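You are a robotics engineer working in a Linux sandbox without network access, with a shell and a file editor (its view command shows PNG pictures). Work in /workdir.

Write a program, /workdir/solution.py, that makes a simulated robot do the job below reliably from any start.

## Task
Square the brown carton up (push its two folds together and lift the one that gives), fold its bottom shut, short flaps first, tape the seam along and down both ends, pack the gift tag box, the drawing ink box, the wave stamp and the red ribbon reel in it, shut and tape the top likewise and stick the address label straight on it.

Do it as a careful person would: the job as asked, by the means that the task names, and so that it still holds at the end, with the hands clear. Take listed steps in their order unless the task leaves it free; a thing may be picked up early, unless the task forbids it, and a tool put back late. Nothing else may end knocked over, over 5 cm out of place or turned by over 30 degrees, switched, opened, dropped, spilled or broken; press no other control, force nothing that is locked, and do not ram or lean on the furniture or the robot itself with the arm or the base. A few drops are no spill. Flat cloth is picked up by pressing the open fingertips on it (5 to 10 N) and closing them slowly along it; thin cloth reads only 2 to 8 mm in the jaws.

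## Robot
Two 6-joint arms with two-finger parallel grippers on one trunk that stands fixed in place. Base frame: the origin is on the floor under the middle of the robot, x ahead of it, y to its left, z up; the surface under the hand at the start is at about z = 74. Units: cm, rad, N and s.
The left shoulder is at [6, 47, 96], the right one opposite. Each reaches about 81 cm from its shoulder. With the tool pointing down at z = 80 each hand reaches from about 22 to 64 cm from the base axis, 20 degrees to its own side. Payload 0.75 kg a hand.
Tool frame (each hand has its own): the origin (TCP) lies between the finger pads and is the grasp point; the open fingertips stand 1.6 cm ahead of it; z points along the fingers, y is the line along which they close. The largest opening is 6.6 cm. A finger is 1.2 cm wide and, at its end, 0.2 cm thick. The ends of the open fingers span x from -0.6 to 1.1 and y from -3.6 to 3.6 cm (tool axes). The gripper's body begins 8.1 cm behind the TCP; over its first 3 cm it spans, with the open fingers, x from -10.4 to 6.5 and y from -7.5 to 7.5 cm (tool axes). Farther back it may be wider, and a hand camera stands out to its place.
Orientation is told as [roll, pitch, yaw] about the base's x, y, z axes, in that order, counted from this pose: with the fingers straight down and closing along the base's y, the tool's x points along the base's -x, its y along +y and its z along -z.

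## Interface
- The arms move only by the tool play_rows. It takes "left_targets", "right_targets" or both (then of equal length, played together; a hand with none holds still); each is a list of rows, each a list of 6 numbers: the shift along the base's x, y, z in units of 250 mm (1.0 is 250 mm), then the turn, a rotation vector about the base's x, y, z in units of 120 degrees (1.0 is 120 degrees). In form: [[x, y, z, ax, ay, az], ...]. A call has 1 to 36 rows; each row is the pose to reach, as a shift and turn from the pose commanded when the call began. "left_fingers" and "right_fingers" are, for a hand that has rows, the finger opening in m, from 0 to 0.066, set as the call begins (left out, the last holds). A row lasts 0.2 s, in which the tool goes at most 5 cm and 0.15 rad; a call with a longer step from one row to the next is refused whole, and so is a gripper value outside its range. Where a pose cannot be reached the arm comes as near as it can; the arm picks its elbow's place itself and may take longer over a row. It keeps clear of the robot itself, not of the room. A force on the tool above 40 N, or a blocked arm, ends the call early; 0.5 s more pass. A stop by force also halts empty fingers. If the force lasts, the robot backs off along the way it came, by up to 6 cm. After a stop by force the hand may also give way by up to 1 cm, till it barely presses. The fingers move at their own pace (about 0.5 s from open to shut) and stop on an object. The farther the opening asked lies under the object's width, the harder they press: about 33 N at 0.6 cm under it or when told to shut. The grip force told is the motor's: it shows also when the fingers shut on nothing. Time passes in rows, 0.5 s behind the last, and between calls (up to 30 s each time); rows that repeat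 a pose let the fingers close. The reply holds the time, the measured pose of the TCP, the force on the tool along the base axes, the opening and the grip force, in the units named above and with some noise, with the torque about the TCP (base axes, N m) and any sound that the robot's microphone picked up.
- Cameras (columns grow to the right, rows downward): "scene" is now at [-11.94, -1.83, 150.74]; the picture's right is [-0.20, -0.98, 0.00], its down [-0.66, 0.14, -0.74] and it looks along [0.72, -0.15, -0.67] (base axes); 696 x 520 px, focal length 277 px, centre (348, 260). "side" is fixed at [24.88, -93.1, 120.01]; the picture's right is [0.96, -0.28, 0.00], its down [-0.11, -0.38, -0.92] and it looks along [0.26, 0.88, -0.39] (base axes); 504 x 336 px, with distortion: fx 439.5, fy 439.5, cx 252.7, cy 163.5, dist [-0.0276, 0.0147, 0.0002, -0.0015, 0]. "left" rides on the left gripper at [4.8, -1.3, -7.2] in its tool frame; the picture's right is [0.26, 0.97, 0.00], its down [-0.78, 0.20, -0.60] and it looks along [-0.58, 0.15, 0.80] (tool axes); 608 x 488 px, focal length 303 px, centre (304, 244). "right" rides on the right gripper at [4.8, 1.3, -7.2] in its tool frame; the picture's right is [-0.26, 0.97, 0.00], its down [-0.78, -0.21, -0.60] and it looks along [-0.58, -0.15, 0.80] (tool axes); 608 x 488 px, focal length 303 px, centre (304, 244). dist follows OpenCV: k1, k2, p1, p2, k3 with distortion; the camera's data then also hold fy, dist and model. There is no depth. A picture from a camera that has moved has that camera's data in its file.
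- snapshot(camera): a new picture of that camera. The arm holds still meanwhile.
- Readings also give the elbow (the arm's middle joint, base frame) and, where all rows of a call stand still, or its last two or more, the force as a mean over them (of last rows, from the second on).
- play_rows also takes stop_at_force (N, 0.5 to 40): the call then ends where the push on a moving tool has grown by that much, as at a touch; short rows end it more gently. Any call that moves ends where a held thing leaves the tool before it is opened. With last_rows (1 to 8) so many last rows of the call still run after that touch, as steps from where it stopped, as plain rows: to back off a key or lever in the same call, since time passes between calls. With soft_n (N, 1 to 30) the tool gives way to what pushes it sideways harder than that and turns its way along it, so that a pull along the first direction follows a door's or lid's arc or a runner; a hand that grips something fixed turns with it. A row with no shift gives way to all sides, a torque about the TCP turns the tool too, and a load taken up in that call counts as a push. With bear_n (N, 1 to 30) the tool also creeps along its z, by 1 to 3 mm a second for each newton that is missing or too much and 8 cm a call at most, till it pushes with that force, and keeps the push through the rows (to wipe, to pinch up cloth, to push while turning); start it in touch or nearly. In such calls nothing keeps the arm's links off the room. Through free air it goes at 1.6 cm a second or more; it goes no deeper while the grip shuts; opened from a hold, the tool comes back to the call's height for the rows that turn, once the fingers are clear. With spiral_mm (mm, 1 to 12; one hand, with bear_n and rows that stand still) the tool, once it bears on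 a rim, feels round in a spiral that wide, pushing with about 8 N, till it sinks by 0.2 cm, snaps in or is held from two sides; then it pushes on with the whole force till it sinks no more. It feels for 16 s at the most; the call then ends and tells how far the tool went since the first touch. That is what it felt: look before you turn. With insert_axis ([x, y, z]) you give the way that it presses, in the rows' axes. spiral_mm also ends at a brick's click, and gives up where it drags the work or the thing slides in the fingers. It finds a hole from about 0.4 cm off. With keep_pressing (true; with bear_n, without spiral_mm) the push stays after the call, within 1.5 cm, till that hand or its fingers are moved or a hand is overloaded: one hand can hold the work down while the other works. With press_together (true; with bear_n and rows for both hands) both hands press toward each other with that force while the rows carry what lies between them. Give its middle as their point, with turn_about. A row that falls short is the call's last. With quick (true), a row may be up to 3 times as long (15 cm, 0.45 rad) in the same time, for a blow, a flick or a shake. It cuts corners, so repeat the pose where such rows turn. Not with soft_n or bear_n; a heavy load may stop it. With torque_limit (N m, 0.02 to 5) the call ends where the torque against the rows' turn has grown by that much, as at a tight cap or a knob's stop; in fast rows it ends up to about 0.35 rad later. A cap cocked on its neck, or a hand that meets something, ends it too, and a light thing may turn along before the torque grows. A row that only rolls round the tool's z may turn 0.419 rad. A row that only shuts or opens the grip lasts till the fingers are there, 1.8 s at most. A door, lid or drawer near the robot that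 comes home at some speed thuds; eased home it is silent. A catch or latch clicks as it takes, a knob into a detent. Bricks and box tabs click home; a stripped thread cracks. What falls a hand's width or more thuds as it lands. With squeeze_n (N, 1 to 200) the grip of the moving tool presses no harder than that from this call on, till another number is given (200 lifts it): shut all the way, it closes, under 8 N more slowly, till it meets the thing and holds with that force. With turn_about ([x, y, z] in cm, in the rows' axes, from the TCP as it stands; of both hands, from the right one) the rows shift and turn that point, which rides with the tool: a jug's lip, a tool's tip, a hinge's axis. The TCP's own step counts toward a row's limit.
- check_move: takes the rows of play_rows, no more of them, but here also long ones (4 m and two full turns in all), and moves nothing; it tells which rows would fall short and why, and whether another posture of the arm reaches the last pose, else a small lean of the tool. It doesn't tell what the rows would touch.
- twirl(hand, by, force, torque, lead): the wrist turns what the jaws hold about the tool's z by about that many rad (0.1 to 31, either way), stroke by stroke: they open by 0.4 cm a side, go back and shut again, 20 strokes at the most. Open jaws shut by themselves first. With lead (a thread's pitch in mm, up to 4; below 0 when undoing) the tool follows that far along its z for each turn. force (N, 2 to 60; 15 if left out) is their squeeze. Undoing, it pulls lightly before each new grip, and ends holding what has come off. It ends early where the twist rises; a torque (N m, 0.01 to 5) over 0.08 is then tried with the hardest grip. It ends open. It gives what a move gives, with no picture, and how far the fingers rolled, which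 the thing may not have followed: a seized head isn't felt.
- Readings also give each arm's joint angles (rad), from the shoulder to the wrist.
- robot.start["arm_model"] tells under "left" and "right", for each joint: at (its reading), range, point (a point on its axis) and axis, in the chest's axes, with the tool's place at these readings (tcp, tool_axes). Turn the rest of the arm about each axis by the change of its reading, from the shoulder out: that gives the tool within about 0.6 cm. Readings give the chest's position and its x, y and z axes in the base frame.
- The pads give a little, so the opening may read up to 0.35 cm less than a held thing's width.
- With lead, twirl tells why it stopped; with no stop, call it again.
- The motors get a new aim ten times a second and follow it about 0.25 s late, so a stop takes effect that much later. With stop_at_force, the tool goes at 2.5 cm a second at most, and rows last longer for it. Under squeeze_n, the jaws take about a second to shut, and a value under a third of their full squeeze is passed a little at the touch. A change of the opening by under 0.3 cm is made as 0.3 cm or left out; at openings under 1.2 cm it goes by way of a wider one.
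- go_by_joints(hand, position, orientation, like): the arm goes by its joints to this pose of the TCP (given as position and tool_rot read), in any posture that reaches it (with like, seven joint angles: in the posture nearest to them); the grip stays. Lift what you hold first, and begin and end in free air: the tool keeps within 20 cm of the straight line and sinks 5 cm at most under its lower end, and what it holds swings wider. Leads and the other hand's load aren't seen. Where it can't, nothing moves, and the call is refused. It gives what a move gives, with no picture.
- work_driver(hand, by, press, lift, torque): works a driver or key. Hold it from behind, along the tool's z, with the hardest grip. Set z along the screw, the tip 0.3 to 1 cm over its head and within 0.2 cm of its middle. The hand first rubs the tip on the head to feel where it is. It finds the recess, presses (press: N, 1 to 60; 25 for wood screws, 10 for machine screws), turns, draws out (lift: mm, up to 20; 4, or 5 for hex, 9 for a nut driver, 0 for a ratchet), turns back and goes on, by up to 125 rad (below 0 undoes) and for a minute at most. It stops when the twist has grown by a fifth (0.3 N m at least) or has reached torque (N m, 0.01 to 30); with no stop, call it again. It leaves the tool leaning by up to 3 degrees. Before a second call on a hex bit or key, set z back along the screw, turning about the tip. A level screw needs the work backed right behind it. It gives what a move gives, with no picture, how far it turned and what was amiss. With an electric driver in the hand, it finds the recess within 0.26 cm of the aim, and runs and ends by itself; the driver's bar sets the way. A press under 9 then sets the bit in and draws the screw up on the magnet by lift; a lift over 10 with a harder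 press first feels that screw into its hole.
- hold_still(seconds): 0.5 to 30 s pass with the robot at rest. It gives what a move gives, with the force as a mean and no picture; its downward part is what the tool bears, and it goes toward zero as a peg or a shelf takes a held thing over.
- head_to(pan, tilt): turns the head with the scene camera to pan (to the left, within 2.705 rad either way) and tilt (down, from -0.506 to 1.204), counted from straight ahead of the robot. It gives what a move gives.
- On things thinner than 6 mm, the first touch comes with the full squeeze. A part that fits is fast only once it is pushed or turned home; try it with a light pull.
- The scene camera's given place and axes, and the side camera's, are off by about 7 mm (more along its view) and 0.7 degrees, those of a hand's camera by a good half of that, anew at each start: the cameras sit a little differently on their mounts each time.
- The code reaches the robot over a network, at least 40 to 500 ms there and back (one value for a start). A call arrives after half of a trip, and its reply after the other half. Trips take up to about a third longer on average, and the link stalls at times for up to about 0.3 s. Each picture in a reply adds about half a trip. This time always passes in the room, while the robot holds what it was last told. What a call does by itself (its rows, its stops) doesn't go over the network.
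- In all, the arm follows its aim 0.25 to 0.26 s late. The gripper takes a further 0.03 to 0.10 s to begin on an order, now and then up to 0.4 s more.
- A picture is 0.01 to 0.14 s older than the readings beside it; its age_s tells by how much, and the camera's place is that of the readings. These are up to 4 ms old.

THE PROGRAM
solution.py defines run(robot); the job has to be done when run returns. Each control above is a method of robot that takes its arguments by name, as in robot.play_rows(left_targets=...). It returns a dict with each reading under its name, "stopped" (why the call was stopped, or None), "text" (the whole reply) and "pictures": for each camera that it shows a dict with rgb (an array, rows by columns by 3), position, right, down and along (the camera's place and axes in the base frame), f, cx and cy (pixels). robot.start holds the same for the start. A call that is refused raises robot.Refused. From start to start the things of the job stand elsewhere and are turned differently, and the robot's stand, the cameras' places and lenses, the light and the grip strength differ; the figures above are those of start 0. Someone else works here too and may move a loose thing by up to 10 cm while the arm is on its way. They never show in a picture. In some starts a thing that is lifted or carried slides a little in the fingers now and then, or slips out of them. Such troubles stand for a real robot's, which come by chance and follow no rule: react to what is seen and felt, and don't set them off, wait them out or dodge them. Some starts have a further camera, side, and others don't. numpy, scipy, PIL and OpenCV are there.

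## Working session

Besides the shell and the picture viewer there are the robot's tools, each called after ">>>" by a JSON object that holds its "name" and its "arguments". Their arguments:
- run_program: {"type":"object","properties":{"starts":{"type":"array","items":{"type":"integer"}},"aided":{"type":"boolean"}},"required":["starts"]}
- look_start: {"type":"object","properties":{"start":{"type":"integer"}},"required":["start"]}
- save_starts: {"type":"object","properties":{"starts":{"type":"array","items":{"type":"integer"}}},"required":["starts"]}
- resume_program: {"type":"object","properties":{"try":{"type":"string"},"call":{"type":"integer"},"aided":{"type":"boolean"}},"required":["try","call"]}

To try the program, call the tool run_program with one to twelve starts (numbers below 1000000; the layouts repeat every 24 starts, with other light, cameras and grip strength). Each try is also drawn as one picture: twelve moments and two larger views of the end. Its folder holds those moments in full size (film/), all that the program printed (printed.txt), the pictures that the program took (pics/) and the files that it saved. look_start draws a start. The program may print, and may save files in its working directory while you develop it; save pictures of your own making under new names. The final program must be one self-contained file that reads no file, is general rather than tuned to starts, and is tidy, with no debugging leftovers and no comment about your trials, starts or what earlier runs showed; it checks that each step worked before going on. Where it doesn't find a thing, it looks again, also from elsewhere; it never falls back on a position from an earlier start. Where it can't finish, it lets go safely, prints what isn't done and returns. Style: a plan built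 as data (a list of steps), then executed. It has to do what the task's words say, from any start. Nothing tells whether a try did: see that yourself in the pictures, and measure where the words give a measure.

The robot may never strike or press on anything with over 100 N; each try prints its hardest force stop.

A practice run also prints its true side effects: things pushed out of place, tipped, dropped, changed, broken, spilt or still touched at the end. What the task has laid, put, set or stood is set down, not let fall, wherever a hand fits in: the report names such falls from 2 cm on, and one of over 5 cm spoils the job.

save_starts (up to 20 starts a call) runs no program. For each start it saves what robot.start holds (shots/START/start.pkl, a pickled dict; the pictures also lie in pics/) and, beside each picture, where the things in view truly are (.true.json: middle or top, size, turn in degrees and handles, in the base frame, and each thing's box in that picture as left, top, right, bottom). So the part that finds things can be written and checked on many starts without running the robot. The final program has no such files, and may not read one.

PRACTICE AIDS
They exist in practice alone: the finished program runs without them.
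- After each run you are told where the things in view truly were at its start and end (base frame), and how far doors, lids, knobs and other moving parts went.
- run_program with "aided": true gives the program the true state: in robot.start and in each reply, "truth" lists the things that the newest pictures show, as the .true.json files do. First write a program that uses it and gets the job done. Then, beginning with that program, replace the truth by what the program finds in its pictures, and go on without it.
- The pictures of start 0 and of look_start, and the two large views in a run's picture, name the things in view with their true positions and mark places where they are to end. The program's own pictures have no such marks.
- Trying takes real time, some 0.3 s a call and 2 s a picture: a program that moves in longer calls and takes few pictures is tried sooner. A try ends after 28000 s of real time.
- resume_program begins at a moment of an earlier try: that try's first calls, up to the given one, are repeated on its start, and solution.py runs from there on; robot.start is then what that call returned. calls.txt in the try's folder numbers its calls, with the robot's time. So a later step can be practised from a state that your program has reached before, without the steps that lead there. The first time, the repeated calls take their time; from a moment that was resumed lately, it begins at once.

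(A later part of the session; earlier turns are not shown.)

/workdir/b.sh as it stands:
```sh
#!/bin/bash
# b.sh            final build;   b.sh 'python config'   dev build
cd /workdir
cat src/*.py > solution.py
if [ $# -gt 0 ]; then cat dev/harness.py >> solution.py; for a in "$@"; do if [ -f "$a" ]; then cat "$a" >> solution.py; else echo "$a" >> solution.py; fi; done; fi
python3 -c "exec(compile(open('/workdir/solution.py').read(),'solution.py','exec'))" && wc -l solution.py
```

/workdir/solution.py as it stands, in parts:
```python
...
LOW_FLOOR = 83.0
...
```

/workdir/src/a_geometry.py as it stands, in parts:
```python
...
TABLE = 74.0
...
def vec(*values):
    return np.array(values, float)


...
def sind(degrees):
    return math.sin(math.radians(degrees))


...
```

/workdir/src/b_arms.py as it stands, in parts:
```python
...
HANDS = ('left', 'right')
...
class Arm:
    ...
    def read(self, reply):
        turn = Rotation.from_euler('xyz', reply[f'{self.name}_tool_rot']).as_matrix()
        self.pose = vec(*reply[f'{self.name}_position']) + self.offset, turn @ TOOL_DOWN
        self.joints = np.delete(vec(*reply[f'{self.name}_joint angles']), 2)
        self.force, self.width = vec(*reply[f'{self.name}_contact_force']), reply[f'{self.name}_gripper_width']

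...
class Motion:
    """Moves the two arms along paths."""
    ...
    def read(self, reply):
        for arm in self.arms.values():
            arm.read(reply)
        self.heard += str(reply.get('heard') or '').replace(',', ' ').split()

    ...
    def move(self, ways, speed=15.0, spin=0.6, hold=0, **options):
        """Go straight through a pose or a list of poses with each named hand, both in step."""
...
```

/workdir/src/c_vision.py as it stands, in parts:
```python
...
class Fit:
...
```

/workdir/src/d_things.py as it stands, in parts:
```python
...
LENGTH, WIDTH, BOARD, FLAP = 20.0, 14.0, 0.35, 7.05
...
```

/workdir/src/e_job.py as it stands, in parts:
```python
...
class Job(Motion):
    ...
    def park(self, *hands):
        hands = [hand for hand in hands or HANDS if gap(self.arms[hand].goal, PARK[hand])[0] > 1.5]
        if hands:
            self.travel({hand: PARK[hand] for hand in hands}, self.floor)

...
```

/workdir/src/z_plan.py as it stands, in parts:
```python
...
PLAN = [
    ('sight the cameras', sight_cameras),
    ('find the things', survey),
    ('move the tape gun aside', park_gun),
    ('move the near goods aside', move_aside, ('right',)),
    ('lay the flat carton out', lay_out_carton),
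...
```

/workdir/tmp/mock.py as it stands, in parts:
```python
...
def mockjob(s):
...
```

```bash
cd /workdir && cat dev/old/rig0.py | head -260
```

```text
import glob, json
HANDS = ('left', 'right')
np.set_printoptions(precision=2, suppress=True, linewidth=170)
def r2(v, n=1): return [round(float(x), n) for x in v]
FRIC = V(1.5, 10, 7, 3, 3, 4) / 1000
KQ = V(86, 270, 225, 35, 75, 20)
def sag(h, q, J):
    p, R, e, w = fk(h, q, True); d = Rz(SG[h] * q[0])[:, 0]
    a, b, c = np.dot(e - SH[h], d) / 30, np.dot(w - e, d) / 30, np.dot(p - w, d) / 20
    return V(0, 12 * a + 11 * b + 3 * c, 6 * b + 3 * c, -J[2, 3] * 0.55, -J[2, 4] * 0.25, 0) / 1000
class Rig:
    def __init__(s, robot):
        s.robot = robot; s.log = []; s.mem = {}; s.bias={h:np.zeros(3) for h in HANDS}; s.used={h:np.zeros(3) for h in HANDS}
        s.r = robot.start
        s.read(robot.start)
        s.cmd = {h: (s.p[h].copy(), s.R[h].copy()) for h in HANDS}
        s.des = dict(s.cmd); s.lag = {h: np.zeros(6) for h in HANDS}; s.push = {h: np.zeros(3) for h in HANDS}
        if robot.start['t'] > 0:
            for f in sorted(glob.glob('/workdir/runs/*/states.pkl'), reverse=True):
                try: L = pickle.load(open(f, 'rb'))
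                except Exception: continue
                hit = [e for e in L if -2.5 < e['t'] - s.t < 0.06 and all(np.linalg.norm(e['p'][h] - s.p[h]) < 0.15 for h in HANDS)]
                if hit:
                    s.cmd = hit[-1]['cmd']; s.des = hit[-1]['des']; s.lag = hit[-1]['lag']; s.push = hit[-1]['push']; s.mem = hit[-1]['mem']; s.bias=hit[-1].get('bias',s.bias); s.used={h:b.copy() for h,b in s.bias.items()}; print('resumed from', f, s.t); break
            else: print('NO STATE')
    def read(s, r):
        s.t = r['t']; s.r = r
        s.p = {h: V(*r[h + '_position']) for h in HANDS}
        s.R = {h: rpy2R(r[h + '_tool_rot']) for h in HANDS}
        s.q = {h: q6of(r[h + '_joint angles']) for h in HANDS}
        s.F = {h: V(*r[h + '_contact_force']) for h in HANDS}
        s.T = {h: V(*r[h + '_torque']) for h in HANDS}
        s.w = {h: r[h + '_gripper_width'] for h in HANDS}
    def note(s, tag=''):
        s.log.append(pickle.loads(pickle.dumps(dict(t=s.t, tag=tag, p=s.p, R=s.R, q=s.q, F=s.F, T=s.T, w=s.w, cmd=s.cmd, des=s.des, lag=s.lag, push=s.push, mem=s.mem, bias=s.bias, stopped=s.r['stopped']))))
        pickle.dump(s.log, open('states.pkl', 'wb'))
    def say(s, tag='', hs=HANDS):
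        print(f'[{s.t}] {tag}', *[f"{h[0].upper()} p{r2(s.p[h])} d{r2(s.p[h] - s.des[h][0])} F{r2(s.F[h], 0)} w{s.w[h]}" for h in hs])
    def aim_for(s, h, L, f0, f1):
        out = []; q0 = ik(h, s.des[h][0] + s.used[h], s.des[h][1], near=s.q[h], m=-0.2)
        if q0 is None: q0 = s.q[h]
        s.used[h] = s.bias[h].copy()
        lag = s.lag[h]
        for i, (p, R) in enumerate(L):
            q = ik(h, p + s.bias[h], R, near=q0, m=-0.2)
            if q is None or margin(q) < 0 and margin(q) < margin(q0) - 1e-6: raise RuntimeError(f'unreachable {h} {r2(p)} {q}')
            if np.abs(q - q0).max() > 0.6: raise RuntimeError(f'jump {h} {q0} {q}')
            lag = np.clip(lag + (q - q0) / 0.012, -1, 1); q0 = q
            f = f0 + (f1 - f0) * min(1, (i + 1) / min(len(L), 4))
            J = jac(h, q)
            out.append((fk(h, q + FRIC * lag - sag(h, q, J) + J[:3].T @ f / 100 / KQ), lag))
        return out
    def rows(s, P, fingers=None, push=None, **kw):
        n = max(len(v) for v in P.values())
        C = {h: s.aim_for(h, L + [L[-1]] * (n - len(L)), s.push[h], V(*(push or {}).get(h, s.push[h]))) for h, L in P.items()}
        for h in P:
            s.push[h] = V(*(push or {}).get(h, s.push[h]))
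            P[h] = P[h] + [P[h][-1]] * (n - len(P[h]))
        i = 0
        while i < n:
            prev = {h: C[h][i - 1][0] if i else s.cmd[h] for h in P}
            if any(np.linalg.norm(C[h][i][0][0] - prev[h][0]) > 4.95 or np.linalg.norm(logR(C[h][i][0][1] @ prev[h][1].T)) > 0.148 for h in P):
                for h in P:
                    (p, R), lag = C[h][i]
                    C[h].insert(i, (((p + prev[h][0]) / 2, rv(logR(R @ prev[h][1].T) / 2) @ prev[h][1]), lag)); P[h].insert(i, P[h][i])
                n += 1
            else: i += 1
        for i in range(0, n, 36):
            a = dict(kw)
            for h in P:
                p0, Q0 = s.cmd[h]
                a[h + '_targets'] = [[float(x) for x in (*((p - p0) / 25), *(logR(R @ Q0.T) / (2 * math.pi / 3)))] for (p, R), _ in C[h][i:i + 36]]
                if fingers and h in fingers: a[h + '_fingers'] = fingers[h] / 100
            r = s.robot.play_rows(**a)
            s.read(r)
            odd = {k: v for k, v in r.items() if k not in s.robot.start and k not in ('truth', 'pictures') and 'allow a turn' not in k and 'stop' not in k and 'mean force' not in k}
            if odd: print('  !', str(odd)[:400])
            if any('out of reach' in k for k in odd): raise RuntimeError('fell short')
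            k = min(n, i + 36) - 1
            for h in P:
                s.cmd[h], s.lag[h] = C[h][k]; s.des[h] = P[h][k]
                if r['stopped'] or any(k in kw for k in ('bear_n', 'soft_n')) or any(h + ' hand out of reach' in k for k in r):
                    s.cmd[h] = s.des[h] = (s.p[h].copy(), s.R[h].copy()); s.push[h] = np.zeros(3); s.bias[h] = np.zeros(3); s.used[h] = np.zeros(3)
            s.note('rows')
            if r['stopped']:
                print('  stopped:', r['stopped'][:90]); return False
        return True
    def move(s, v=15.0, w=0.6, fingers=None, hold=0, kw=None, push=None, **way):
        way = {h: ([x] if isinstance(x, tuple) else x) for h, x in way.items()}
        P = {h: [] for h in way}; cur = {h: s.des[h] for h in way}
        for k in range(max(len(x) for x in way.values())):
            tg = {}
            for h, x in way.items():
                p, R = x[min(k, len(x) - 1)]
                tg[h] = (cur[h][0] if p is None else np.asarray(p, float), cur[h][1] if R is None else R)
            n = max(1, *[math.ceil(max(np.linalg.norm(tg[h][0] - cur[h][0]) / (v * .2), np.linalg.norm(logR(tg[h][1] @ cur[h][1].T)) / (w * .2)) - 1e-6) for h in way])
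            for h in way:
                d = logR(tg[h][1] @ cur[h][1].T)
                P[h] += [(cur[h][0] + (tg[h][0] - cur[h][0]) * i / n, rv(d * i / n) @ cur[h][1]) for i in range(1, n + 1)]
            cur = tg
        for h in way: P[h] += [P[h][-1]] * hold
        return s.rows(P, fingers, push, **(kw or {}))
    def settle(s, *hs, tol=0.25):
        for i in range(2):
            bad = [h for h in hs if np.linalg.norm(s.des[h][0] - s.p[h]) > tol]
            if not bad: return
            for h in bad: s.bias[h] = s.bias[h] + 0.8 * np.clip(s.des[h][0] - s.p[h], -1.5, 1.5)
            s.rows({h: [s.des[h]] * 2 for h in bad})
    def shift(s, h, d, **kw): return s.move(**{h: (s.des[h][0] + V(*d), None)}, **kw)
    def grip(s, h, wd, n=4, **kw): return s.rows({h: [s.des[h]] * n}, {h: wd}, **kw)
    def jmove(s, fingers=None, **tg):
        P = {}
        for h, (p, R, *near) in tg.items():
            p = np.asarray(p, float)
            q0 = ik(h, *s.des[h], near=s.q[h], m=-0.1)
            if q0 is None: q0 = s.q[h]
            S = [q for q in ik_all(h, p, R) if margin(q) > 0.02]
            if not S: raise RuntimeError(f'no ik {h} {p}')
            q1 = min(S, key=lambda q: np.abs(q - near[0])[3:].sum()) if near else min(S, key=lambda q: abs(q[3]) + (q[4] < 0) * 1.2)
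            if q0[4] * q1[4] < 0 or min(abs(q0[4]), abs(q1[4])) < 0.12:
                gbj(s, h, p, R, q1); P[h] = [(p, R)]; continue
            n = 2
            while True:
                L = [fk(h, q0 + (q1 - q0) * i / n) for i in range(n + 1)]
                L[0] = s.des[h]
                if all(np.linalg.norm(a[0] - b[0]) < 4.5 and np.linalg.norm(logR(a[1] @ b[1].T)) < 0.14 for a, b in zip(L, L[1:])) and np.abs(q1 - q0).max() / n < 0.2 or n > 100: break
                n += 1
            P[h] = L[1:]
        return s.rows(P, fingers)
    def snap(s, cam):
        r = s.robot.snapshot(camera=cam)
        s.truth = {t['name']: t for t in r.get('truth', [])}
        return r['pictures'][cam]
    def tell(s, tag='', cams=('side',), names=()):
        th = {}
        for c in cams:
            s.snap(c); th.update(s.truth)
        s.truth = th
        s.say(tag)
        o = []
        for n, t in sorted(th.items()):
            if 'now' in t: o.append(''.join(x[0] for x in n.split()[2:]) + f"={t['now']:.0f}")
            elif n == 'brown carton' or any(k in n for k in names): o.append(f"{n} {t.get('centre')} y{t['yaw']} t{t.get('tilt')}")
        print('     ', ' '.join(o))
def aim(az, tilt, roll=0.0):
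    """tool leaning by tilt (deg) from straight down toward heading az; roll about tool z"""
    return Rz(math.radians(az)) @ Ry(math.pi - math.radians(tilt)) @ Rz(math.radians(roll))
def tip(p, R): return (np.asarray(p, float) - R[:, 2] * 1.6, R)
def gbj(g, h, p, R, near=None):
    q = ik(h, np.asarray(p, float), R, near=near)
    r = g.robot.go_by_joints(hand=h, position=list(map(float, p)), orientation=list(map(float, R2rpy(R))), like=q7of(q))
    g.read(r); g.cmd[h] = (np.asarray(p, float), R); g.des[h] = (g.p[h].copy(), g.R[h].copy()); g.push[h] = np.zeros(3); g.note('gbj')
def home(g):
    for h in HANDS: gbj(g, h, g.p[h] + V(0, 0, 1), g.R[h], near=g.q[h])
def creep(g, h, z):
    """come down from above until the read height is z"""
    for i in range(8):
        e = g.p[h][2] - z
        if e < 0.04: return
        g.shift(h, (0, 0, -max(0.06, e * 0.8)), v=2)
def best(h, p, Rs):
    sc = [(margin(q) if (q := ik(h, np.asarray(p, float), R)) is not None else -9) for R in Rs]
    return Rs[int(np.argmax(sc))]
Z=V(0,0,1)
def gunpose(g, cams=('scene',)):
    for c in cams:
        g.snap(c)
        if 'blue tape gun' in g.truth: break
    else: return None
    t=g.truth['blue tape gun']; H=V(*t['handles'][0]); d=V(*t['centre'])-H
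    from scipy.optimize import least_squares
    def res(x):
        G=rv(x); yaw=math.degrees(math.atan2(G[1,0],G[0,0]))
        return [*(G@V(9.37,1.8,0)-d)*5, math.degrees(math.acos(np.clip(G[2,2],-1,1)))-t['tilt'], ((yaw-t['yaw']+180)%360-180)*math.hypot(G[0,0],G[1,0])*.5]
    S=min((least_squares(res,Rot.random(random_state=i).as_rotvec()) for i in range(12)),key=lambda r:r.cost)
    if 'M' in g.mem and t['tilt']>3: S=least_squares(res,logR(g.R['right']@g.mem['M'].T))
    return H,rv(S.x)
def inhand(g,tag='',cams=('scene','side','right')):
    r=gunpose(g,cams)
    if r is None: print(tag,'gun unseen'); return
    H,G=r; M=g.R['right'].T@G
    print(tag,'tcp in gun',r2(G.T@(g.p['right']-H)),'beta',round(math.degrees(math.atan2(-M[2,2],M[2,0]))),'skew',r2(np.degrees([M[1,0],M[1,2]]),0),'X',r2(G[:,0],2),'F',r2(g.F['right']),'T',r2(g.T['right'],2),'w',g.w['right'])
    return H,G
def wall(g):
    g.snap('scene'); t=g.truth
    a=[t[k]['now'] for k in ('brown carton left wall','brown carton right wall') if k in t]+[180-t[k]['now'] for k in ('brown carton back wall',) if k in t]
    return a[0], [(t[k]['centre'],t[k]['yaw'],t[k].get('tilt')) for k in ('brown carton',) if k in t]
ROLLER=V(23.5,-3.2,0)
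def gunframe(az,lean):
    """roller axis level, travel toward heading az, handle leading by lean (deg) from upright"""
    s=V(math.cos(math.radians(az)),math.sin(math.radians(az)),0); l=math.radians(lean)
    X=-Z*math.cos(l)-s*math.sin(l); Y=-s*math.cos(l)+Z*math.sin(l)
    return np.column_stack([X,Y,np.cross(X,Y)])
def hold_gun(g,H,G):
    g.mem['M']=G.T@g.R['right']; g.mem['tcp']=G.T@(g.p['right']-H)
def gunat(g,r,G):
    return (r+G@(g.mem['tcp']-ROLLER), G@g.mem['M'])
def take_gun(g):
    H,G=gunpose(g,('right','scene','side')) or (V(51.3,-63.5,76.9)-Rz(rd(22.5))@V(9.37,1.8,0),Rz(rd(22.5))); az=math.degrees(math.atan2(G[1,0],G[0,0]))
    R=aim(az,42,180); p=H+G[:,0]*4.5-Z*.5
    g.jmove(right=(p-R[:,2]*7+Z*3,R),fingers={'right':5}); g.move(right=[(p-R[:,2]*4,R),(p,R)],v=6,hold=1)
    g.mem['gunhome']=(p,R)
    g.grip('right',0); g.shift('right',(0,0,22),v=8,push={'right':Z*5}); hold_gun(g,*inhand(g,'lifted'))
def hd(az): return V(math.cos(math.radians(az)),math.sin(math.radians(az)),0)
def carton(g,cams=('scene',),say=None):
    """true frame: x along the length (left wall to right wall), z bottom to top, y toward the front wall"""
    from scipy.optimize import least_squares
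    T={}
    for c in cams: g.snap(c); T.update(g.truth)
    T={k[13:]:v for k,v in T.items() if k.startswith('brown carton')}
    a=[T[k]['now'] for k in ('left wall','right wall') if k in T]+[180-T[k]['now'] for k in ('back wall',) if k in T]
    th=math.radians(a[0]) if a else math.pi/2
    e=V(math.cos(th),-math.sin(th),0); n=V(math.sin(th),math.cos(th),0)
    mid={'front':-7*e+V(0,.175,0),'back':7*e-V(0,.175,0),'left':V(-10,0,0)-.175*n,'right':V(10,0,0)+.175*n}
    P=[]
    for k,t in T.items():
        w=k.split()
        if k=='': P.append((mid['front'],t['centre']))
        elif k.endswith('wall'): P.append((mid[w[0]],t['centre']))
        elif k.endswith('flap'): P.append((mid[w[0]]+Z*(5.07 if w[0] in('front','back') else 4.68)*(1 if w[1]=='top' else -1),t['pivot']))
    A=np.array([p[0] for p in P]); B=np.array([p[1] for p in P],float)
    K=Rot.align_vectors(B-B.mean(0),A-A.mean(0))[0].as_matrix(); c=B.mean(0)-K@A.mean(0)
    fl={''.join(x[0] for x in k.split()[:2]):round(t['now']) for k,t in sorted(T.items()) if k.endswith('flap')}
    if say is not None: print(f'[{g.t}]',say,'c',r2(c),'ex',r2(K[:,0],2),'ez',r2(K[:,2],2),'th',round(math.degrees(th)),str(fl).replace("'",""),'res',round(float(np.abs(A@K.T+c-B).max()),2))
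    return c,K,math.degrees(th)
def rd(a): return math.radians(a)
def azof(v): return math.degrees(math.atan2(v[1],v[0]))
def turn(g,c,u,half,ang,z1,up=1.8,zt=90.5,f=5,lh=0,roll=90,to=None,lt=58):
    """u: level unit vector from right hand to left hand; turn by ang about u"""
    az=azof(u); RL=aim(az+180+lh,lt,0)
    def RH(x,a,o=0): return tip(x+rv(u*rd(a))@(Z*up)-u*(half+o),aim(az,90,roll+a))
    def LH(x,a,o=0): return tip(x+rv(u*rd(a))@(Z*up)+u*(half+o),RL)
    transit(g,right=RH(c+Z*4,0,5),left=LH(c+Z*4,0,5),fingers={'left':0,'right':6.5})
    g.move(right=[RH(c,0,3),RH(c,0,.0)],left=[LH(c,0,3),LH(c,0,.6)],v=5); carton(g,say='touch')
    g.move(right=RH(c,0),left=LH(c,0),push={'right':u*f,'left':-u*f},hold=5); carton(g,say='squeezed'); g.say(); g.snap('side')
    def both(cs,As,**kw): g.move(right=[RH(x,a) for x,a in zip(cs,As)],left=[LH(x,a) for x,a in zip(cs,As)],**kw)
    top=V(c[0],c[1],zt); both([top],[0],v=6); carton(g,say='lifted')
    n=int(abs(ang)//15); As=[ang*(i+1)/n for i in range(n)]
    both([top]*(n//2),As[:n//2]); carton(g,say='half'); g.snap('side')
    both([top]*(n-n//2),As[n//2:]); carton(g,say='turned'); g.snap('side')
    e=V(c[0],c[1],z1-.2) if to is None else V(*to,z1-.2)
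    both([V(e[0],e[1],z1+2.5),e],[ang,ang],v=5); carton(g,say='down'); g.say()
    g.move(right=RH(e,ang,1),left=LH(e,ang,1),push={'right':0*Z,'left':0*Z},hold=2)
    g.move(right=RH(e,ang,5),left=LH(e,ang,5),v=6)
BODY=np.array([[0,3.6,1.6],[0,-3.6,1.6]]+[[x,y,z] for x in (-2.2,2.2) for y in (-8,8) for z in (-6.3,-9.5)]+[[6.5,y,-7] for y in (-3,3)]+[[-10.4,y,z] for y in (-2.5,2.5) for z in (-10,-13.5)]+[[x,y,-20] for x in (-3,3) for y in (-3,3)],float)
GUNPTS=np.array([[x,y,z] for x,y in ((-6,0),(12.6,7.8),(17.9,2.5),(24.7,-3.2),(23.5,-4.4),(23,1)) for z in (-2.8,2.8)],float)
def lowest(g,h,p,R):
    P=BODY
    if h=='right' and g.mem.get('gun'): P=np.vstack([P,(GUNPTS-g.mem['tcp'])@g.mem['M']])
    return p[2]+(P@R[2]).min()
def raised(g,h,p,R,zs): return (V(p[0],p[1],p[2]+max(0,zs-lowest(g,h,p,R))),R)
def pick_q(h,p,R,q0):
    S=[q for q in ik_all(h,p,R) if margin(q)>0.02]
    if not S: raise RuntimeError(f'no ik {h} {r2(p)}')
    return min(S,key=lambda q: abs(q[3])+(q[4]<0)*1.2)
def jline(h,q0,q1):
    n=2
    while True:
        L=[fk(h,q0+(q1-q0)*i/n) for i in range(n+1)]
```

```bash
cd /workdir && sed -n 260,400p dev/old/rig0.py; cat dev/old/e1.py; ls runs/051_start3; for r in 051 052 053; do echo == $r; cat runs/${r}_start3/printed.txt | cut -c1-200 | head -50; done
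```

```text
        L=[fk(h,q0+(q1-q0)*i/n) for i in range(n+1)]
        if all(np.linalg.norm(a[0]-b[0])<4.2 and np.linalg.norm(logR(a[1]@b[1].T))<0.135 for a,b in zip(L,L[1:])) and np.abs(q1-q0).max()/n<0.2 or n>100: return L[1:]
        n+=1
def transit(g,zs=101,fingers=None,v=15,**tg):
    """up, across above zs, and down to each target"""
    up={h:raised(g,h,*g.des[h],zs) for h in tg}
    for h in tg: g.bias[h]=np.zeros(3)
    if any(up[h][0][2]>g.des[h][0][2]+.1 for h in tg): g.move(**up,v=20)
    P={}
    for h,(p,R,*near) in tg.items():
        p=np.asarray(p,float); q0=ik(h,*g.des[h],near=g.q[h],m=-.1)
        hp=raised(g,h,p,R,zs)[0]
        qe=ik(h,p,R,near=near[0]) if near else pick_q(h,p,R,q0)
        q1=qe
        for i in range(1,9): q1=ik(h,p+(hp-p)*i/8,R,near=q1,m=-.1)
        if q0[4]*q1[4]<0 or min(abs(q0[4]),abs(q1[4]))<.12:
            g.move(**{h:raised(g,h,*g.des[h],zs+10)},v=20)
            hp2=raised(g,h,p,R,zs+8)[0]
            gbj(g,h,hp2,R,ik(h,hp2,R,near=q1)); P[h]=[(hp2,R)]; continue
        L=jline(h,q0,q1)
        P[h]=[raised(g,h,a,b,zs) for a,b in L]
    g.rows(P,fingers)
    return g.move(**{h:(np.asarray(t[0],float),t[1]) for h,t in tg.items()},v=v)
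def flaps(g,tag,end='bottom'):
    g.snap('scene'); T=g.truth
    print(f'[{g.t}]',tag,' '.join(k.split()[2][0]+str(round(t['now'])) for k,t in sorted(T.items()) if k.endswith(end+' flap')),'L',r2(g.F['left'],0),'R',r2(g.F['right'],0))
def arc(H,n,R,a,r=4.5,o=.4):
    a=rd(a); return tip(H+r*(math.sin(a)*n+math.cos(a)*Z)+o*(-math.cos(a)*n+math.sin(a)*Z),R)
def swing(g,c,K,side,to,daz,top=12.07,h='right',tilt=0):
    """pinch the upright long flap on side (+1 front, -1 back), carry the carton to 'to', turned by daz"""
    off=K[:,1]*7.175*side+Z*(top-1.6)
    cands=[aim(azof(K[:,0])+k,tilt) for k in (0,180)]
    def sc(R0):
        q=None;m=9
        for s in np.linspace(0,1,6):
            q=ik(h,c+(V(*to,c[2])-c)*s+Rz(rd(daz*s))@off,Rz(rd(daz*s))@R0,near=q)
            if q is None: return -9
            m=min(m,margin(q),3.0-abs(q[5]))
        return m
    R0=max(cands,key=sc)
    transit(g,**{h:(c+off+Z*4,R0)},fingers={h:4}); g.move(**{h:(c+off,R0)},v=8); g.grip(h,0,n=3)
    g.move(**{h:[(c+(V(*to,c[2])-c)*s+Rz(rd(daz*s))@off,Rz(rd(daz*s))@R0) for s in np.linspace(0,1,7)[1:]]},v=8,w=.5,hold=1)
    g.grip(h,3,n=2); g.shift(h,(0,0,5))
def peg(g,c,K,sg,hz=4.68):
    n=-K[:,0]*sg; H=c-n*10.17+Z*hz
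    R=aim(azof(K[:,0])+90,8)
    at=lambda w,z: tip(H+n*(w/2-.2-max(0,w-4.5))+Z*z+hd(azof(K[:,0])+90)*1.2,R)
    transit(g,zs=H[2]+9,right=at(5.5,6),fingers={'right':5.5})
    g.move(right=at(5.5,-3.5),v=6)
    for w in (3.5,1.8): g.move(right=at(w,-3.5),fingers={'right':w},hold=2)
    g.move(right=at(w,-3.5),hold=10)
    g.move(right=at(5.5,-3.5),fingers={'right':5.5},hold=1)
    g.move(right=at(5.5,6),v=10)
def pairfold(g,c,d,half,hz,r=5.3,dw=15,F=5,lh=0):
    """d: level unit vector from the right hand to the left"""
    n={'right':d,'left':-d}; H={h:c-n[h]*half+Z*hz for h in n}
    R={h:aim(azof(n[h])+lh*(h=='left'),52) for h in n}
    def at(As,**k): return {h:[arc(H[h],n[h],R[h],a,**k) for a in As] for h in n}
    transit(g,zs=c[2]+hz+9,**{h:arc(H[h],n[h],R[h],0,5,3) for h in n},fingers={'right':6.6,'left':0 if lh else 6.6})
    g.settle(*n); g.say('ready')
    def f(a): return {h:F*(n[h]*math.cos(rd(a))-Z*math.sin(rd(a))) for h in n}
    g.move(**at([0],r=r),v=6)
    for a in (15,30,45,60,75,92):
        g.move(**at([a],r=r),v=4,push=f(a),hold=1)
        if a<90:
            for i in range(3):
                e={h:g.des[h][0]-g.p[h] for h in n}
                if max(e[h]@n[h] for h in n)<.5: break
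                for h in n: g.bias[h]=g.bias[h]+e[h]*.9
                g.rows({h:[g.des[h]]*2 for h in n})
        pass
        for h in n: g.bias[h]=g.bias[h]*(1 if a<45 else .75 if a<60 else .5 if a<75 else 0)
    g.move(**at([92],r=r),hold=dw); flaps(g,'folded'); g.say()
    g.move(**at([70,45],r=r,o=1.5),v=8,push={h:0*Z for h in n}); flaps(g,'let go')
def roller(g,cams=('scene','side')):
    r=gunpose(g,cams)
    if r is None: return None
    H,G=r; return H+G@ROLLER
def flip(g,c,K,to,az1,sgn=-1,up=2.0,f=4,zt=91):
    az0=azof(-K[:,1]); half=7.35
    def poses(x,az,a,o=0,lh=0):
        u=hd(az); P=x+rv(u*rd(sgn*a))@(-Z*up); roll=180+sgn*a
        R=aim(az,90,roll)@Ry(rd(12*math.cos(rd(a))*-1))
        return dict(right=tip(P-u*(half+o),R),left=tip(P+u*(half+o),aim(az+180+lh,78,0)))
    def go(L,**k): g.move(**{h:[p[h] for p in L] for h in HANDS},**k)
    def sq(az,k=1): return {'right':hd(az)*f*k,'left':-hd(az)*f*k}
    p=poses(c+Z*5,az0,0,5,25); p['right']=(*p['right'],V(0,0,0,2.3,1.1,.3))
    transit(g,zs=93,**p,fingers={'left':0,'right':6.5})
    go([poses(c,az0,0,3,25)],v=8); g.settle(*HANDS); go([poses(c,az0,0,0,25)],v=4); carton(g,say='touch')
    go([poses(c,az0,0,0,25)],push=sq(az0),hold=3); carton(g,say='squeezed')
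    e=V(*to,c[2])
    for i in (1,2,3):
        az=az0+(az1-az0)*i/3; go([poses(c+(e-c)*i/3,az,0,0,25-25*i/3)],push=sq(az),v=6)
    carton(g,say='yawed'); g.say()
    top=V(*to,zt); go([poses(top,az1,0)],v=6); carton(g,say='lifted')
    for k in range(3):
        go([poses(top,az1,a+60*k) for a in (15,30,45,60)]); carton(g,say='turn'); g.snap('side')
    go([poses(V(*to,82),az1,180)],v=8); carton(g,say='over'); go([poses(V(*to,79.1),az1,180)],v=4); carton(g,say='down'); g.say(); g.snap('side')
    go([poses(V(*to,79.3),az1,180,1)],push=sq(az1,0),hold=2); go([poses(V(*to,82),az1,180,4),poses(V(*to,92),az1,180,5)],v=8)
ITEM={'gift tag box':(9,5.2,3),'drawing ink box':(4.2,4.2,5.5),'wave stamp':(6.4,4,2.7),'red ribbon reel':(5.2,5.2,2.4)}
def item(g,n,cams=('scene','side','right','left')):
    for c in cams:
        g.snap(c)
        if n in g.truth: t=g.truth[n]; return V(*t['centre']),t['yaw'],t.get('tilt')
def grasp_at(n,c,az,tilt,depth):
    return tip(c+Z*(ITEM[n][2]/2-depth),aim(az,tilt))
def heads(n,yaw): return [yaw+k for k in range(0,360,{'red ribbon reel':15,'drawing ink box':90}.get(n,180))]
def pick(g,h,n,tilt=22,depth=1.3,want=None):
    c,yaw,_=item(g,n); rad=azof(c-SH[h]) if want is None else want
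    az=min(heads(n,yaw),key=lambda a:abs(wrap(rd(a-rad))))
    p,R=grasp_at(n,c,az,tilt,depth)
    transit(g,zs=93,**{h:(p+Z*5,R)},fingers={h:6.6}); g.settle(h); g.move(**{h:(p,R)},v=6); g.settle(h); g.grip(h,0,kw=None) if 0 else g.rows({h:[g.des[h]]*6},{h:0},squeeze_n=15)
    g.shift(h,(0,0,3),v=6); c2,y2,t2=item(g,n,(h,'scene')); print(n,h,'held',r2(c2-c),round(y2-yaw),t2,'w',g.w[h])
    return az
def place(g,h,n,xy,az,tilt=22,depth=1.3,zs=84):
    p,R=grasp_at(n,V(*xy,74+ITEM[n][2]/2),az,tilt,depth)
    transit(g,zs=zs,**{h:(p+Z*3,R)}); g.settle(h); g.move(**{h:(p,R)},v=5,hold=1); g.grip(h,6.6,n=3); g.shift(h,(0,0,5)); print('  put',item(g,n,(h,'scene')))
def pack(g,n,a,b,rho,dz=0,tilt=22,depth=1.3):
    c,K,th=carton(g); e=K[:,0]*np.sign(K[0,0]); d=np.cross(Z,e)*np.sign(b)
    R=rv(np.cross(-Z,e)*rd(rho))@aim(azof(d),tilt)
    z=91.8-(12.4*math.cos(rd(rho))-2.1*abs(math.sin(rd(rho))))+dz
    p=V(c[0],c[1],z)+e*a+d*abs(b)
    transit(g,zs=97,right=(V(p[0],p[1],98),R)); g.settle('right'); g.move(right=(p,R),v=8,hold=2); g.say('in',('right',)); print('   before',item(g,n,('right','scene')))
    g.grip('right',min(6.6,g.w['right']+1.2),n=3); print('   after',item(g,n,('right','scene'))); g.move(right=(V(p[0],p[1],98),R)); carton(g,say='')
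def spread(g,c,d,F=3):
    n={'right':-d,'left':d}; R={h:aim(azof(-n[h])+(8 if h=='left' else 0),40) for h in n}
    at=lambda b,z: {h:tip(c+n[h]*b+Z*z,R[h]) for h in n}
    transit(g,zs=c[2]+14,**at(4.5,16),fingers={'left':5,'right':5}); g.settle(*n)
    for b,z in ((4.5,11),(5,9.5),(6.5,8.3),(8,7.6),(9,7.0)):
        g.move(**at(b,z),v=5,push={h:n[h]*F-Z*2 for h in n},hold=1); carton(g,say=f'{b} {z}')
    g.say(); g.snap('side')
    g.move(**at(8,16),push={h:0*Z for h in n}); carton(g,say='spread')
def lab(g,tag,cams=('side',)):
    T={}
    for c in cams:
        g.snap(c); T.update(g.truth)
    print(f'[{g.t}]',tag,*[(v['centre'],v['yaw'],v['tilt'],v['foot_top_z']) for k,v in T.items() if 'address' in k],'L',r2(g.p['left']),r2(g.F['left'],0),'R',r2(g.p['right']),r2(g.F['right'],0))
def run(robot):
    g=Rig(robot)
    c,K,th=carton(g,say='')
    g.move(left=(g.des['left'][0]+V(0,12,12),None),push={'left':0*Z},v=8)
    p,R=g.mem['gunhome']; g.mem['gun']=1
    transit(g,zs=96,right=(p+Z*6,R)); g.move(right=(p+Z*.8,R),v=5,push={'right':0*Z}); g.grip('right',5); g.mem['gun']=0; g.move(right=(p-R[:,2]*8+Z*2,R))
    transit(g,zs=96,right=(V(38,-35,104),aim(20,10)))
    L=V(64.1,14.3,81.5); az=5; e=hd(az)
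    R=aim(az,70,-90); p=L-e*5.9+Z*.2
    gbj(g,'left',p-e*10+Z*16,R,V(0,0,0,0,-1,0)); g.move(left=(p-e*6+Z*1,R),fingers={'left':3}); g.settle('left')
    g.move(left=(p,R),v=5); g.settle('left')
    g.grip('left',0)
    g.move(left=[(p-e*3,R),(p-e*7+Z,R),(p-e*11+Z*6,R),(p-e*11+Z*20,R)],v=6); lab(g,'up')
    e=K[:,0]*np.sign(K[0,0]); d=np.cross(Z,e); az=azof(e); top=c+Z*5.25
    R=aim(az,70,-90); t=top+d*2.5-e*4.3
    at=lambda z,s=0: tip(t+Z*z+e*s,R)
    g.move(left=at(10,1.5)); g.settle('left'); lab(g,'over',('side','scene'))
    for z,s in ((6,1.5),(4.5,1),(3,.5),(1.5,.1),(.6,0)):
        g.move(left=at(z,s),v=4,hold=1); lab(g,f'z{z}')
    Rr=aim(azof(d)-20,40); q=top+d*2.5+e*2
    transit(g,zs=95,right=tip(q+Z*3,Rr),fingers={'right':0}); g.settle('right'); g.move(right=tip(q,Rr),v=4,push={'right':-Z*6},hold=3); lab(g,'pressed',('side','scene','right'))
    g.grip('left',1.2); lab(g,'open'); 
    g.move(left=at(1,-2),v=3); lab(g,'out2'); g.move(left=at(1.5,-6),v=4); lab(g,'out6',('side','scene','right'))
    g.move(right=tip(q-e*7,Rr),v=4); lab(g,'wiped',('side','right'))
    g.move(right=tip(q-e*7+Z*8,Rr),push={'right':0*Z}); lab(g,'end',('side','scene','right'))
calls.txt
film
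film.png
pics
printed.txt
solution.py
states.pkl
== 051
resumed from /workdir/runs/044_start3/states.pkl 301.7
[301.7] start c [43.8, -8.8, 86.1] ex [0.87, -0.49, -0.0] ez [-0.0, 0.0, -1.0] th 87 {bb: 90, fb: 90, lb: 90, lt: 0, rb: 90} res 0.05
306.5 before rol [-3.2, 0.9, -5.0] lean 1 F [0.0, -1.0, -2.0]
308.6 touch rol [-1.3, 0.2, -6.0] lean 4 F [-10.0, 6.0, -3.0]
  ! {'heard': 'rip'}
310.5 up1 rol [-1.2, 0.5, -3.7] lean 9 F [-9.0, 6.0, -5.0]
  ! {'heard': 'rip'}
312.3 up2 rol [-1.1, 0.2, -0.3] lean 13 F [-8.0, 6.0, -3.0]
313.8 corner rol [-0.2, 0.4, 1.0] lean 17 F [-5.0, 6.0, -1.0]
315.5 corner2 rol [-1.3, -1.3, -0.2] lean 24 F [-6.0, 6.0, -2.0]
  ! {'heard': 'rip'}
318.5 top rol [3.6, -0.7, 1.2] lean 31 F [-2.0, 5.0, 1.0]
[318.5]  c [43.8, -8.8, 86.1] ex [0.87, -0.49, -0.0] ez [-0.0, 0.0, -1.0] th 87 {bb: 90, fb: 90, lb: 90, lt: 0, rb: 90} res 0.05
[319.9] left up b90 f90 l90 r90 L [2.0, -3.0, -2.0] R [4.0, 2.0, 1.0]
  ! {'heard': 'rip, rip'}
327.6 mid rol [-8.3, -0.0, 1.1] lean 37 F [1.0, 1.0, -1.0]
  ! {'heard': 'rip, rip'}
330.5 mid2 rol [-2.7, 0.1, 1.2] lean 48 F [-2.0, -4.0, -1.0]
332.1 edge rol [1.4, 0.1, 0.1] lean 48 F [-3.0, -5.0, -5.0]
333.6 c1 rol [2.1, 0.0, 0.4] lean 50 F [-2.0, -4.0, -3.0]
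334.9 c2 rol [1.9, 0.5, 0.2] lean 53 F [0.0, 0.0, -2.0]
  ! {'heard': 'rip'}
335.9 c3 rol [1.2, 0.3, 0.1] lean 54 F [6.0, 2.0, 1.0]
  ! {'heard': 'rip'}
337.6 down1 rol [1.2, -0.2, -3.0] lean 54 F [4.0, 1.0, -2.0]
  ! {'heard': 'rip'}
339.6 down2 rol [1.2, -0.3, -6.5] lean 54 F [5.0, -0.0, -1.0]
[339.6]  c [43.9, -8.6, 86.1] ex [0.87, -0.49, -0.0] ez [0.0, 0.0, -1.0] th 87 {bb: 90, bt: 1, fb: 90, lb: 90, rb: 90} res 0.04
341.6 lean 48 rol [1.3, -0.1, -7.1] lean 44 F [7.0, 5.0, -6.0]
343.0 lean 42 rol [1.3, -0.1, -6.4] lean 39 F [7.0, 6.0, -5.0]
344.5 lean 36 rol [1.8, -0.1, -6.0] lean 33 F [7.0, 5.0, -3.0]
345.9 lean 30 rol [2.4, 0.1, -5.8] lean 27 F [9.0, 4.0, -1.0]
  ! {'heard': 'snap'}
== 052
resumed from /workdir/runs/051_start3/states.pkl 349.0
[349.0] start c [43.9, -8.6, 86.1] ex [0.87, -0.49, 0.0] ez [0.0, 0.0, -1.0] th 87 {bb: 90, bt: 1, fb: 90, lb: 90, rb: 90} res 0.04
[ 0.48  0.85 -0.21]
Traceback (most recent call last):
  File "solution.py", line 446, in run
    flip(g,c,K,(44,-15),85)
    ~~~~^^^^^^^^^^^^^^^^^^^
  File "solution.py", line 425, in flip
    go([poses(c,az0,0,3,25)],v=8); g.settle(*HANDS); go([poses(c,az0,0,0,25)],v=4); carton(g,say='touch')
    ~~^^^^^^^^^^^^^^^^^^^^^^^^^^^
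  File "solution.py", line 421, in go
    def go(L,**k): g.move(**{h:[p[h] for p in L] for h in HANDS},**k)
                   ~~~~~~^^^^^^^^^^^^^^^^^^^^^^^^^^^^^^^^^^^^^^^^^^^^
  File "solution.py", line 180, in move
    return s.rows(P, fingers, push, **(kw or {}))
           ~~~~~~^^^^^^^^^^^^^^^^^^^^^^^^^^^^^^^^
  File "solution.py", line 133, in rows
    C = {h: s.aim_for(h, L + [L[-1]] * (n - len(L)), s.push[h], V(*(push or {}).get(h, s.push[h]))) for h, L in P.items()}
            ~~~~~~~~~^^^^^^^^^^^^^^^^^^^^^^^^^^^^^^^^^^^^^^^^^^^^^^^^^^^^^^^^^^^^^^^^^^^^^^^^^^^^^^
  File "solution.py", line 124, in aim_for
    if q is None or margin(q) < 0 and margin(q) < margin(q0) - 1e-6: raise RuntimeError(f'unreachable {h} {r2(p)} {q}')
                                                                     ^^^^^^^^^^^^^^^^^^^^^^^^^^^^^^^^^^^^^^^^^^^^^^^^^^
RuntimeError: unreachable right [38.1, -19.0, 84.5] [ 0.45  0.56  2.45 -0.64 -1.25 -3.06]
== 053
resumed from /workdir/runs/051_start3/states.pkl 349.0
[349.0] start c [43.9, -8.6, 86.1] ex [0.87, -0.49, 0.0] ez [0.0, -0.0, -1.0] th 87 {bb: 90, bt: 1, fb: 90, ft: 1, lb: 90, lt: 0} res 0.06
[378.1] touch c [44.1, -8.7, 86.1] ex [0.87, -0.49, -0.0] ez [0.0, 0.0, -1.0] th 87 {bb: 90, bt: 1, fb: 90, ft: 0, lb: 90, lt: 0} res 0.05
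[379.5] squeezed c [44.2, -8.8, 86.2] ex [0.88, -0.48, -0.0] ez [-0.0, 0.0, -1.0] th 87 {bb: 90, bt: 1, fb: 90, ft: 0, lb: 90, lt: 0} res 0.05
[383.1] yawed c [44.6, -14.9, 86.5] ex [1.0, -0.08, 0.0] ez [0.01, 0.06, -1.0] th 87 {bb: 90, bt: 1, fb: 90, lb: 90, lt: 0} res 0.05
[383.1]  L p[45.6, -5.4, 84.9] d[0.8, 0.7, 0.5] F[-4.0, 10.0, 3.0] w0.0 R p[43.5, -24.3, 84.5] d[0.2, -0.4, 0.0] F[-4.0, -5.0, 2.0] w6.48
[384.8] lifted c [44.4, -14.9, 90.7] ex [1.0, -0.08, -0.0] ez [-0.0, 0.01, -1.0] th 87 {bb: 90, bt: 1, fb: 90, lb: 90, lt: 0} res 0.05
[387.9] turn c [43.8, -14.8, 91.8] ex [0.49, -0.04, 0.87] ez [0.86, -0.11, -0.49] th 87 {bb: 90, bt: 1, fb: 90, lb: 90, lt: 0, rb: 90, rt: 0} res 0.05
[391.1] turn c [42.8, -14.3, 90.3] ex [-0.66, 0.11, 0.74] ez [0.71, -0.23, 0.67] th 87 {bb: 90, bt: 1, fb: 90, ft: 0, lb: 90, lt: 0, rt: 0} res 0.06
[394.2] turn c [44.3, -14.5, 89.1] ex [-0.82, 0.17, -0.54] ez [-0.56, -0.11, 0.82] th 87 {bb: 90, bt: 1, fb: 90, ft: 0, lb: 90, lt: 0, rb: 90} res 0.06
[396.1] over c [43.7, -14.7, 81.5] ex [-0.98, 0.09, -0.18] ez [-0.18, -0.09, 0.98] th 87 {bb: 90, bt: 1, fb: 90, ft: 0, lb: 90, lt: 0} res 0.06
[397.6] down c [43.2, -14.9, 79.3] ex [-1.0, 0.06, -0.0] ez [-0.0, -0.01, 1.0] th 87 {bb: 90, bt: 1, fb: 90, ft: 0, lb: 90, lt: 0} res 0.05
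[397.6]  L p[45.4, -5.6, 82.0] d[0.6, 0.5, 0.6] F[-5.0, 10.0, 4.0] w0.0 R p[43.6, -24.4, 81.8] d[0.4, -0.5, 0.3] F[-3.0, -6.0, 6.0] w6.48
[401.4] end c [42.8, -14.9, 79.2] ex [-1.0, 0.05, -0.0] ez [-0.0, -0.0, 1.0] th 87 {bb: 90, bt: 1, fb: 90, ft: 0, lb: 90, lt: 0, rt: 0} res 0.04
```

View /workdir/start0/pics/000_scene.png

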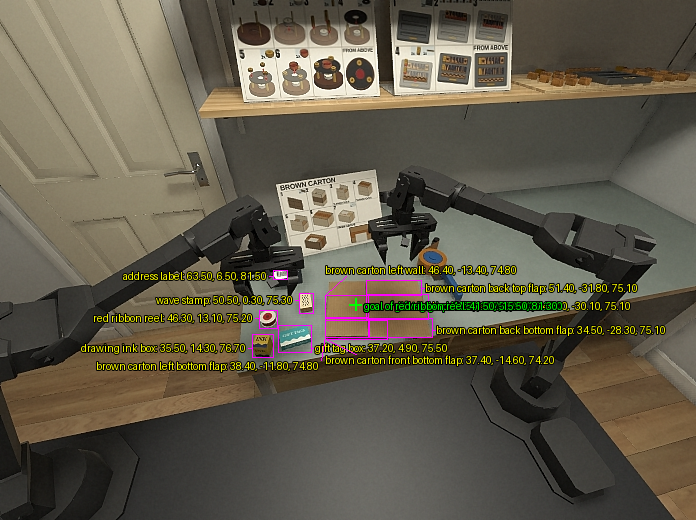

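```bash
cd /workdir && sed -n '/^def run/,$p' runs/051_start3/solution.py; echo ------; sed -n '/^def run/,$p' runs/044_start3/solution.py; cat runs/044_start3/printed.txt | cut -c1-200 | tail -20
```

```text
def run(robot):
    g=Rig(robot)
    c,K,th=carton(g,say='start')
    s=-K[:,0]; az=azof(s); d=-K[:,1]; far=c-s*10.35+Z*5.25; near=far+s*20.7
    off=np.zeros(3); W=Z*4.4
    def go(r,lean,f=None,**k): g.move(right=gunat(g,r+off,gunframe(az,lean)),push=None if f is None else {'right':W+f},**k)
    def st(tag,o=far,k=.8):
        H,G=gunpose(g,('scene','side')); r=H+G@ROLLER-o; print(g.t,tag,'rol',r2([r@s,r@d,r[2]]),'lean',round(math.degrees(math.atan2(-G[:,0]@s,-G[2,0]))),'F',r2([g.F['right']@s,g.F['right']@d,g.F['right'][2]],0)); off[:]-=d*(r@d)*k; return r
    go(far-s*3-Z*5,0,v=8); g.settle('right'); r=st('before')
    go(far-s*1.2-Z*5,0,s*10,v=3,hold=3); st('touch')
    go(far-s*1.2-Z*2.5,5,v=3); st('up1')
    go(far-s*1.2+Z*.3,10,v=3); st('up2')
    go(far-s*.85+Z*1.2,15,s*6,v=3); st('corner'); go(far+Z*1.2,20,s*3-Z*6,v=3); st('corner2')
    go(far+Z*1.2+s*5,25,s*2-Z*7,v=3); st('top'); carton(g,say='')
    g.move(left=(g.des['left'][0]+Z*3,None),push={'left':0*Z},v=8); flaps(g,'left up')
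    R=aim(azof(-d)+25,55); P=c+Z*5.25+d*5.6
    g.move(left=tip(P+Z*3,R),fingers={'left':0}); g.settle('left'); g.move(left=tip(P,R),push={'left':-Z*10},v=4)
    go(far+Z*1.2+s*12,35,v=4); st('mid',near)
    go(near+Z*1.2-s*3,45,v=4); st('mid2',near)
    go(near+Z*1.2,48,v=4); st('edge',near)
    go(near+Z*.85+s*1.2,50,s*1-Z*4,v=3); st('c1',near); go(near+s*1.4-Z*.3,52,-Z*1,v=3); st('c2',near)
    go(near+s*1.2-Z*.5,55,-s*9,v=3); st('c3',near); g.snap('side')
    go(near+s*1.2-Z*2.5,58,v=3); st('down1',near); g.snap('side')
    go(near+s*1.2-Z*6,58,v=3); st('down2',near); carton(g,say=''); g.snap('side')
    for l in (48,42,36,30): go(near+s*1.2-Z*6,l,v=3,w=.3); st(f'lean {l}',near)
    go(near+s*6-Z*5,30,0*Z,v=5); g.shift('right',(0,0,12)); g.snap('side')
------
def run(robot):
    g=Rig(robot)
    c,K,th=carton(g,say='start')
    pairfold(g,c,-K[:,1],7.175,5.07,lh=25)
    c,K,th=carton(g,say='long')
    g.move(right=(g.des['right'][0]+V(0,-10,10),None))
    R=aim(azof(K[:,0])-28,45); P=c-K[:,0]*4+Z*5.25
    transit(g,left=tip(P+Z*7,R),fingers={'left':6.6}); g.settle('left')
    g.move(left=tip(P,R),v=4,push={'left':-Z*8},hold=2); flaps(g,'held')
    g.jmove(right=(V(40,-58,96),aim(0,20)))
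    take_gun(g); g.mem['gun']=True; g.note(); g.snap('right')
    c,K,th=carton(g,say='gun')
    s=-K[:,0]; az=azof(s); far=c-s*10.35+Z*5.25; d=-K[:,1]
    transit(g,zs=82,right=gunat(g,far-s*3-Z*5-d*16,gunframe(az,4)),v=10); hold_gun(g,*inhand(g,'up',('scene','side'))); g.note()
    g.snap('right'); g.snap('side')
resumed from /workdir/runs/043_start3/states.pkl 242.7
[242.7] start c [43.1, -9.2, 86.1] ex [0.88, -0.48, 0.0] ez [0.0, -0.0, -1.0] th 87 {bb: -1, fb: 0, ft: 0, lb: 89, rb: 90, rt: 0} res 0.06
[250.9] ready L p[48.0, 0.9, 96.5] d[-0.1, -0.1, -0.7] F[6.0, -4.0, -0.0] w0.0 R p[37.7, -19.2, 97.2] d[0.1, 0.0, -0.0] F[2.0, 1.0, 2.0] w6.6
[256.1] 15 2 bias [[-2.0, -1.1, 1.0], [-0.7, -0.0, -0.9]] b25 f14 l87 r90 L [5.0, 4.0, -2.0] R [1.0, -3.0, 2.0]
[257.4] 30 0 bias [[-2.0, -1.1, 1.0], [-0.7, -0.0, -0.9]] b30 f29 l88 r90 L [1.0, 10.0, 1.0] R [-5.0, -8.0, 3.0]
[258.6] 45 0 bias [[-2.0, -1.1, 1.0], [-0.7, -0.0, -0.9]] b46 f46 l88 r90 L [-3.0, 14.0, 2.0] R [-7.0, -9.0, 6.0]
[259.9] 60 0 bias [[-1.5, -0.9, 0.7], [-0.5, -0.0, -0.7]] b64 f62 l89 r90 L [1.0, 7.0, 6.0] R [-5.0, -9.0, 5.0]
[262.2] 75 1 bias [[-1.3, -0.6, 0.3], [-0.4, 0.1, -0.8]] b90 f78 l90 r90 L [5.0, -3.0, 6.0] R [-1.0, -4.0, 7.0]
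[263.4] 92 1 bias [[-0.0, -0.0, 0.0], [-0.0, 0.0, -0.0]] b90 f79 l90 r90 L [-7.0, 10.0, 16.0] R [-6.0, -7.0, 15.0]
[267.3] folded b90 f79 l90 r90 L [-7.0, 10.0, 15.0] R [-6.0, -7.0, 15.0]
[267.3]  L p[44.1, -6.7, 93.4] d[0.0, -0.4, 1.0] F[-7.0, 10.0, 15.0] w0.0 R p[42.2, -11.7, 94.3] d[0.6, 0.2, 1.9] F[-6.0, -7.0, 15.0] w6.6
[268.8] let go b54 f45 l89 r90 L [4.0, -4.0, -2.0] R [4.0, 3.0, -1.0]
[268.8] long c [43.9, -8.4, 86.1] ex [0.87, -0.49, 0.0] ez [0.0, 0.0, -1.0] th 87 {bb: 54, bt: 2, fb: 45, ft: -1, lb: 89, rb: 90} res 0.05
[279.0] held b90 f90 l90 r90 L [-4.0, 3.0, 15.0] R [1.0, 1.0, -2.0]
lifted tcp in gun [5.3, -0.4, 0.7] beta 49 skew [-0.0, -1.0] X [0.92, 0.39, -0.01] F [1.5, -0.3, -8.1] T [-0.23, 0.12, -0.09] w 2.16
[294.2] gun c [43.8, -8.8, 86.1] ex [0.87, -0.49, -0.0] ez [-0.0, 0.0, -1.0] th 87 {bb: 90, fb: 90, lb: 90, lt: 0, rb: 90} res 0.05
up tcp in gun [4.7, 0.4, 0.4] beta 52 skew [-0.0, -3.0] X [0.02, -0.05, -1.0] F [3.9, 0.5, -6.1] T [0.0, 0.01, -0.08] w 2.16
```

```bash
cd /workdir && cat > tmp/t.py <<'E'
exec(open('/workdir/tmp/mock.py').read())
log=tc=arms=lambda *a,**k: None
def touch_table(job,p): job.move(p)
Motion.feel=lambda s,p: (s.move(p),dict.fromkeys(p,0.))[1]
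def find_tube(job):
    job.park(); job.tube[3]=next(A); job.floor = max(LOW_FLOOR, TABLE + WIDTH * sind(min(job.tube[3], 90)) + 4); return job.tube[3]
def refine(pic,shape,guess,*a,**k): return Fit(np.array(guess,float),1,1,1)
def find_box(job,park=HANDS): job.park(); return job.box
for edge,hd in ((28,18),(35,18),(36.7,12),(28,24)):
    job,m=mockjob(0); job.edge=edge; job.tube=vec(max(42.5,edge+8.5)+1,-17.5,hd,2,TABLE); A=iter((2,80,90)); m.width=lambda h,w:max(w,.3)
    try:
        for p in PLAN[6:]: p[1](job,*p[2:]); O=p[0]
        print('ok',m.t,m.gbj)
    except Trouble as e: print(edge,hd,p[0],e); import traceback; print([f.name+':'+str(f.lineno) for f in traceback.extract_tb(e.__traceback__)])
E
python3 tmp/t.py && ./b.sh ''
```

```text
ok 216.8000000000001 4
ok 216.8000000000001 4
ok 232.5000000000001 4
ok 224.40000000000012 6
1667 solution.py
```

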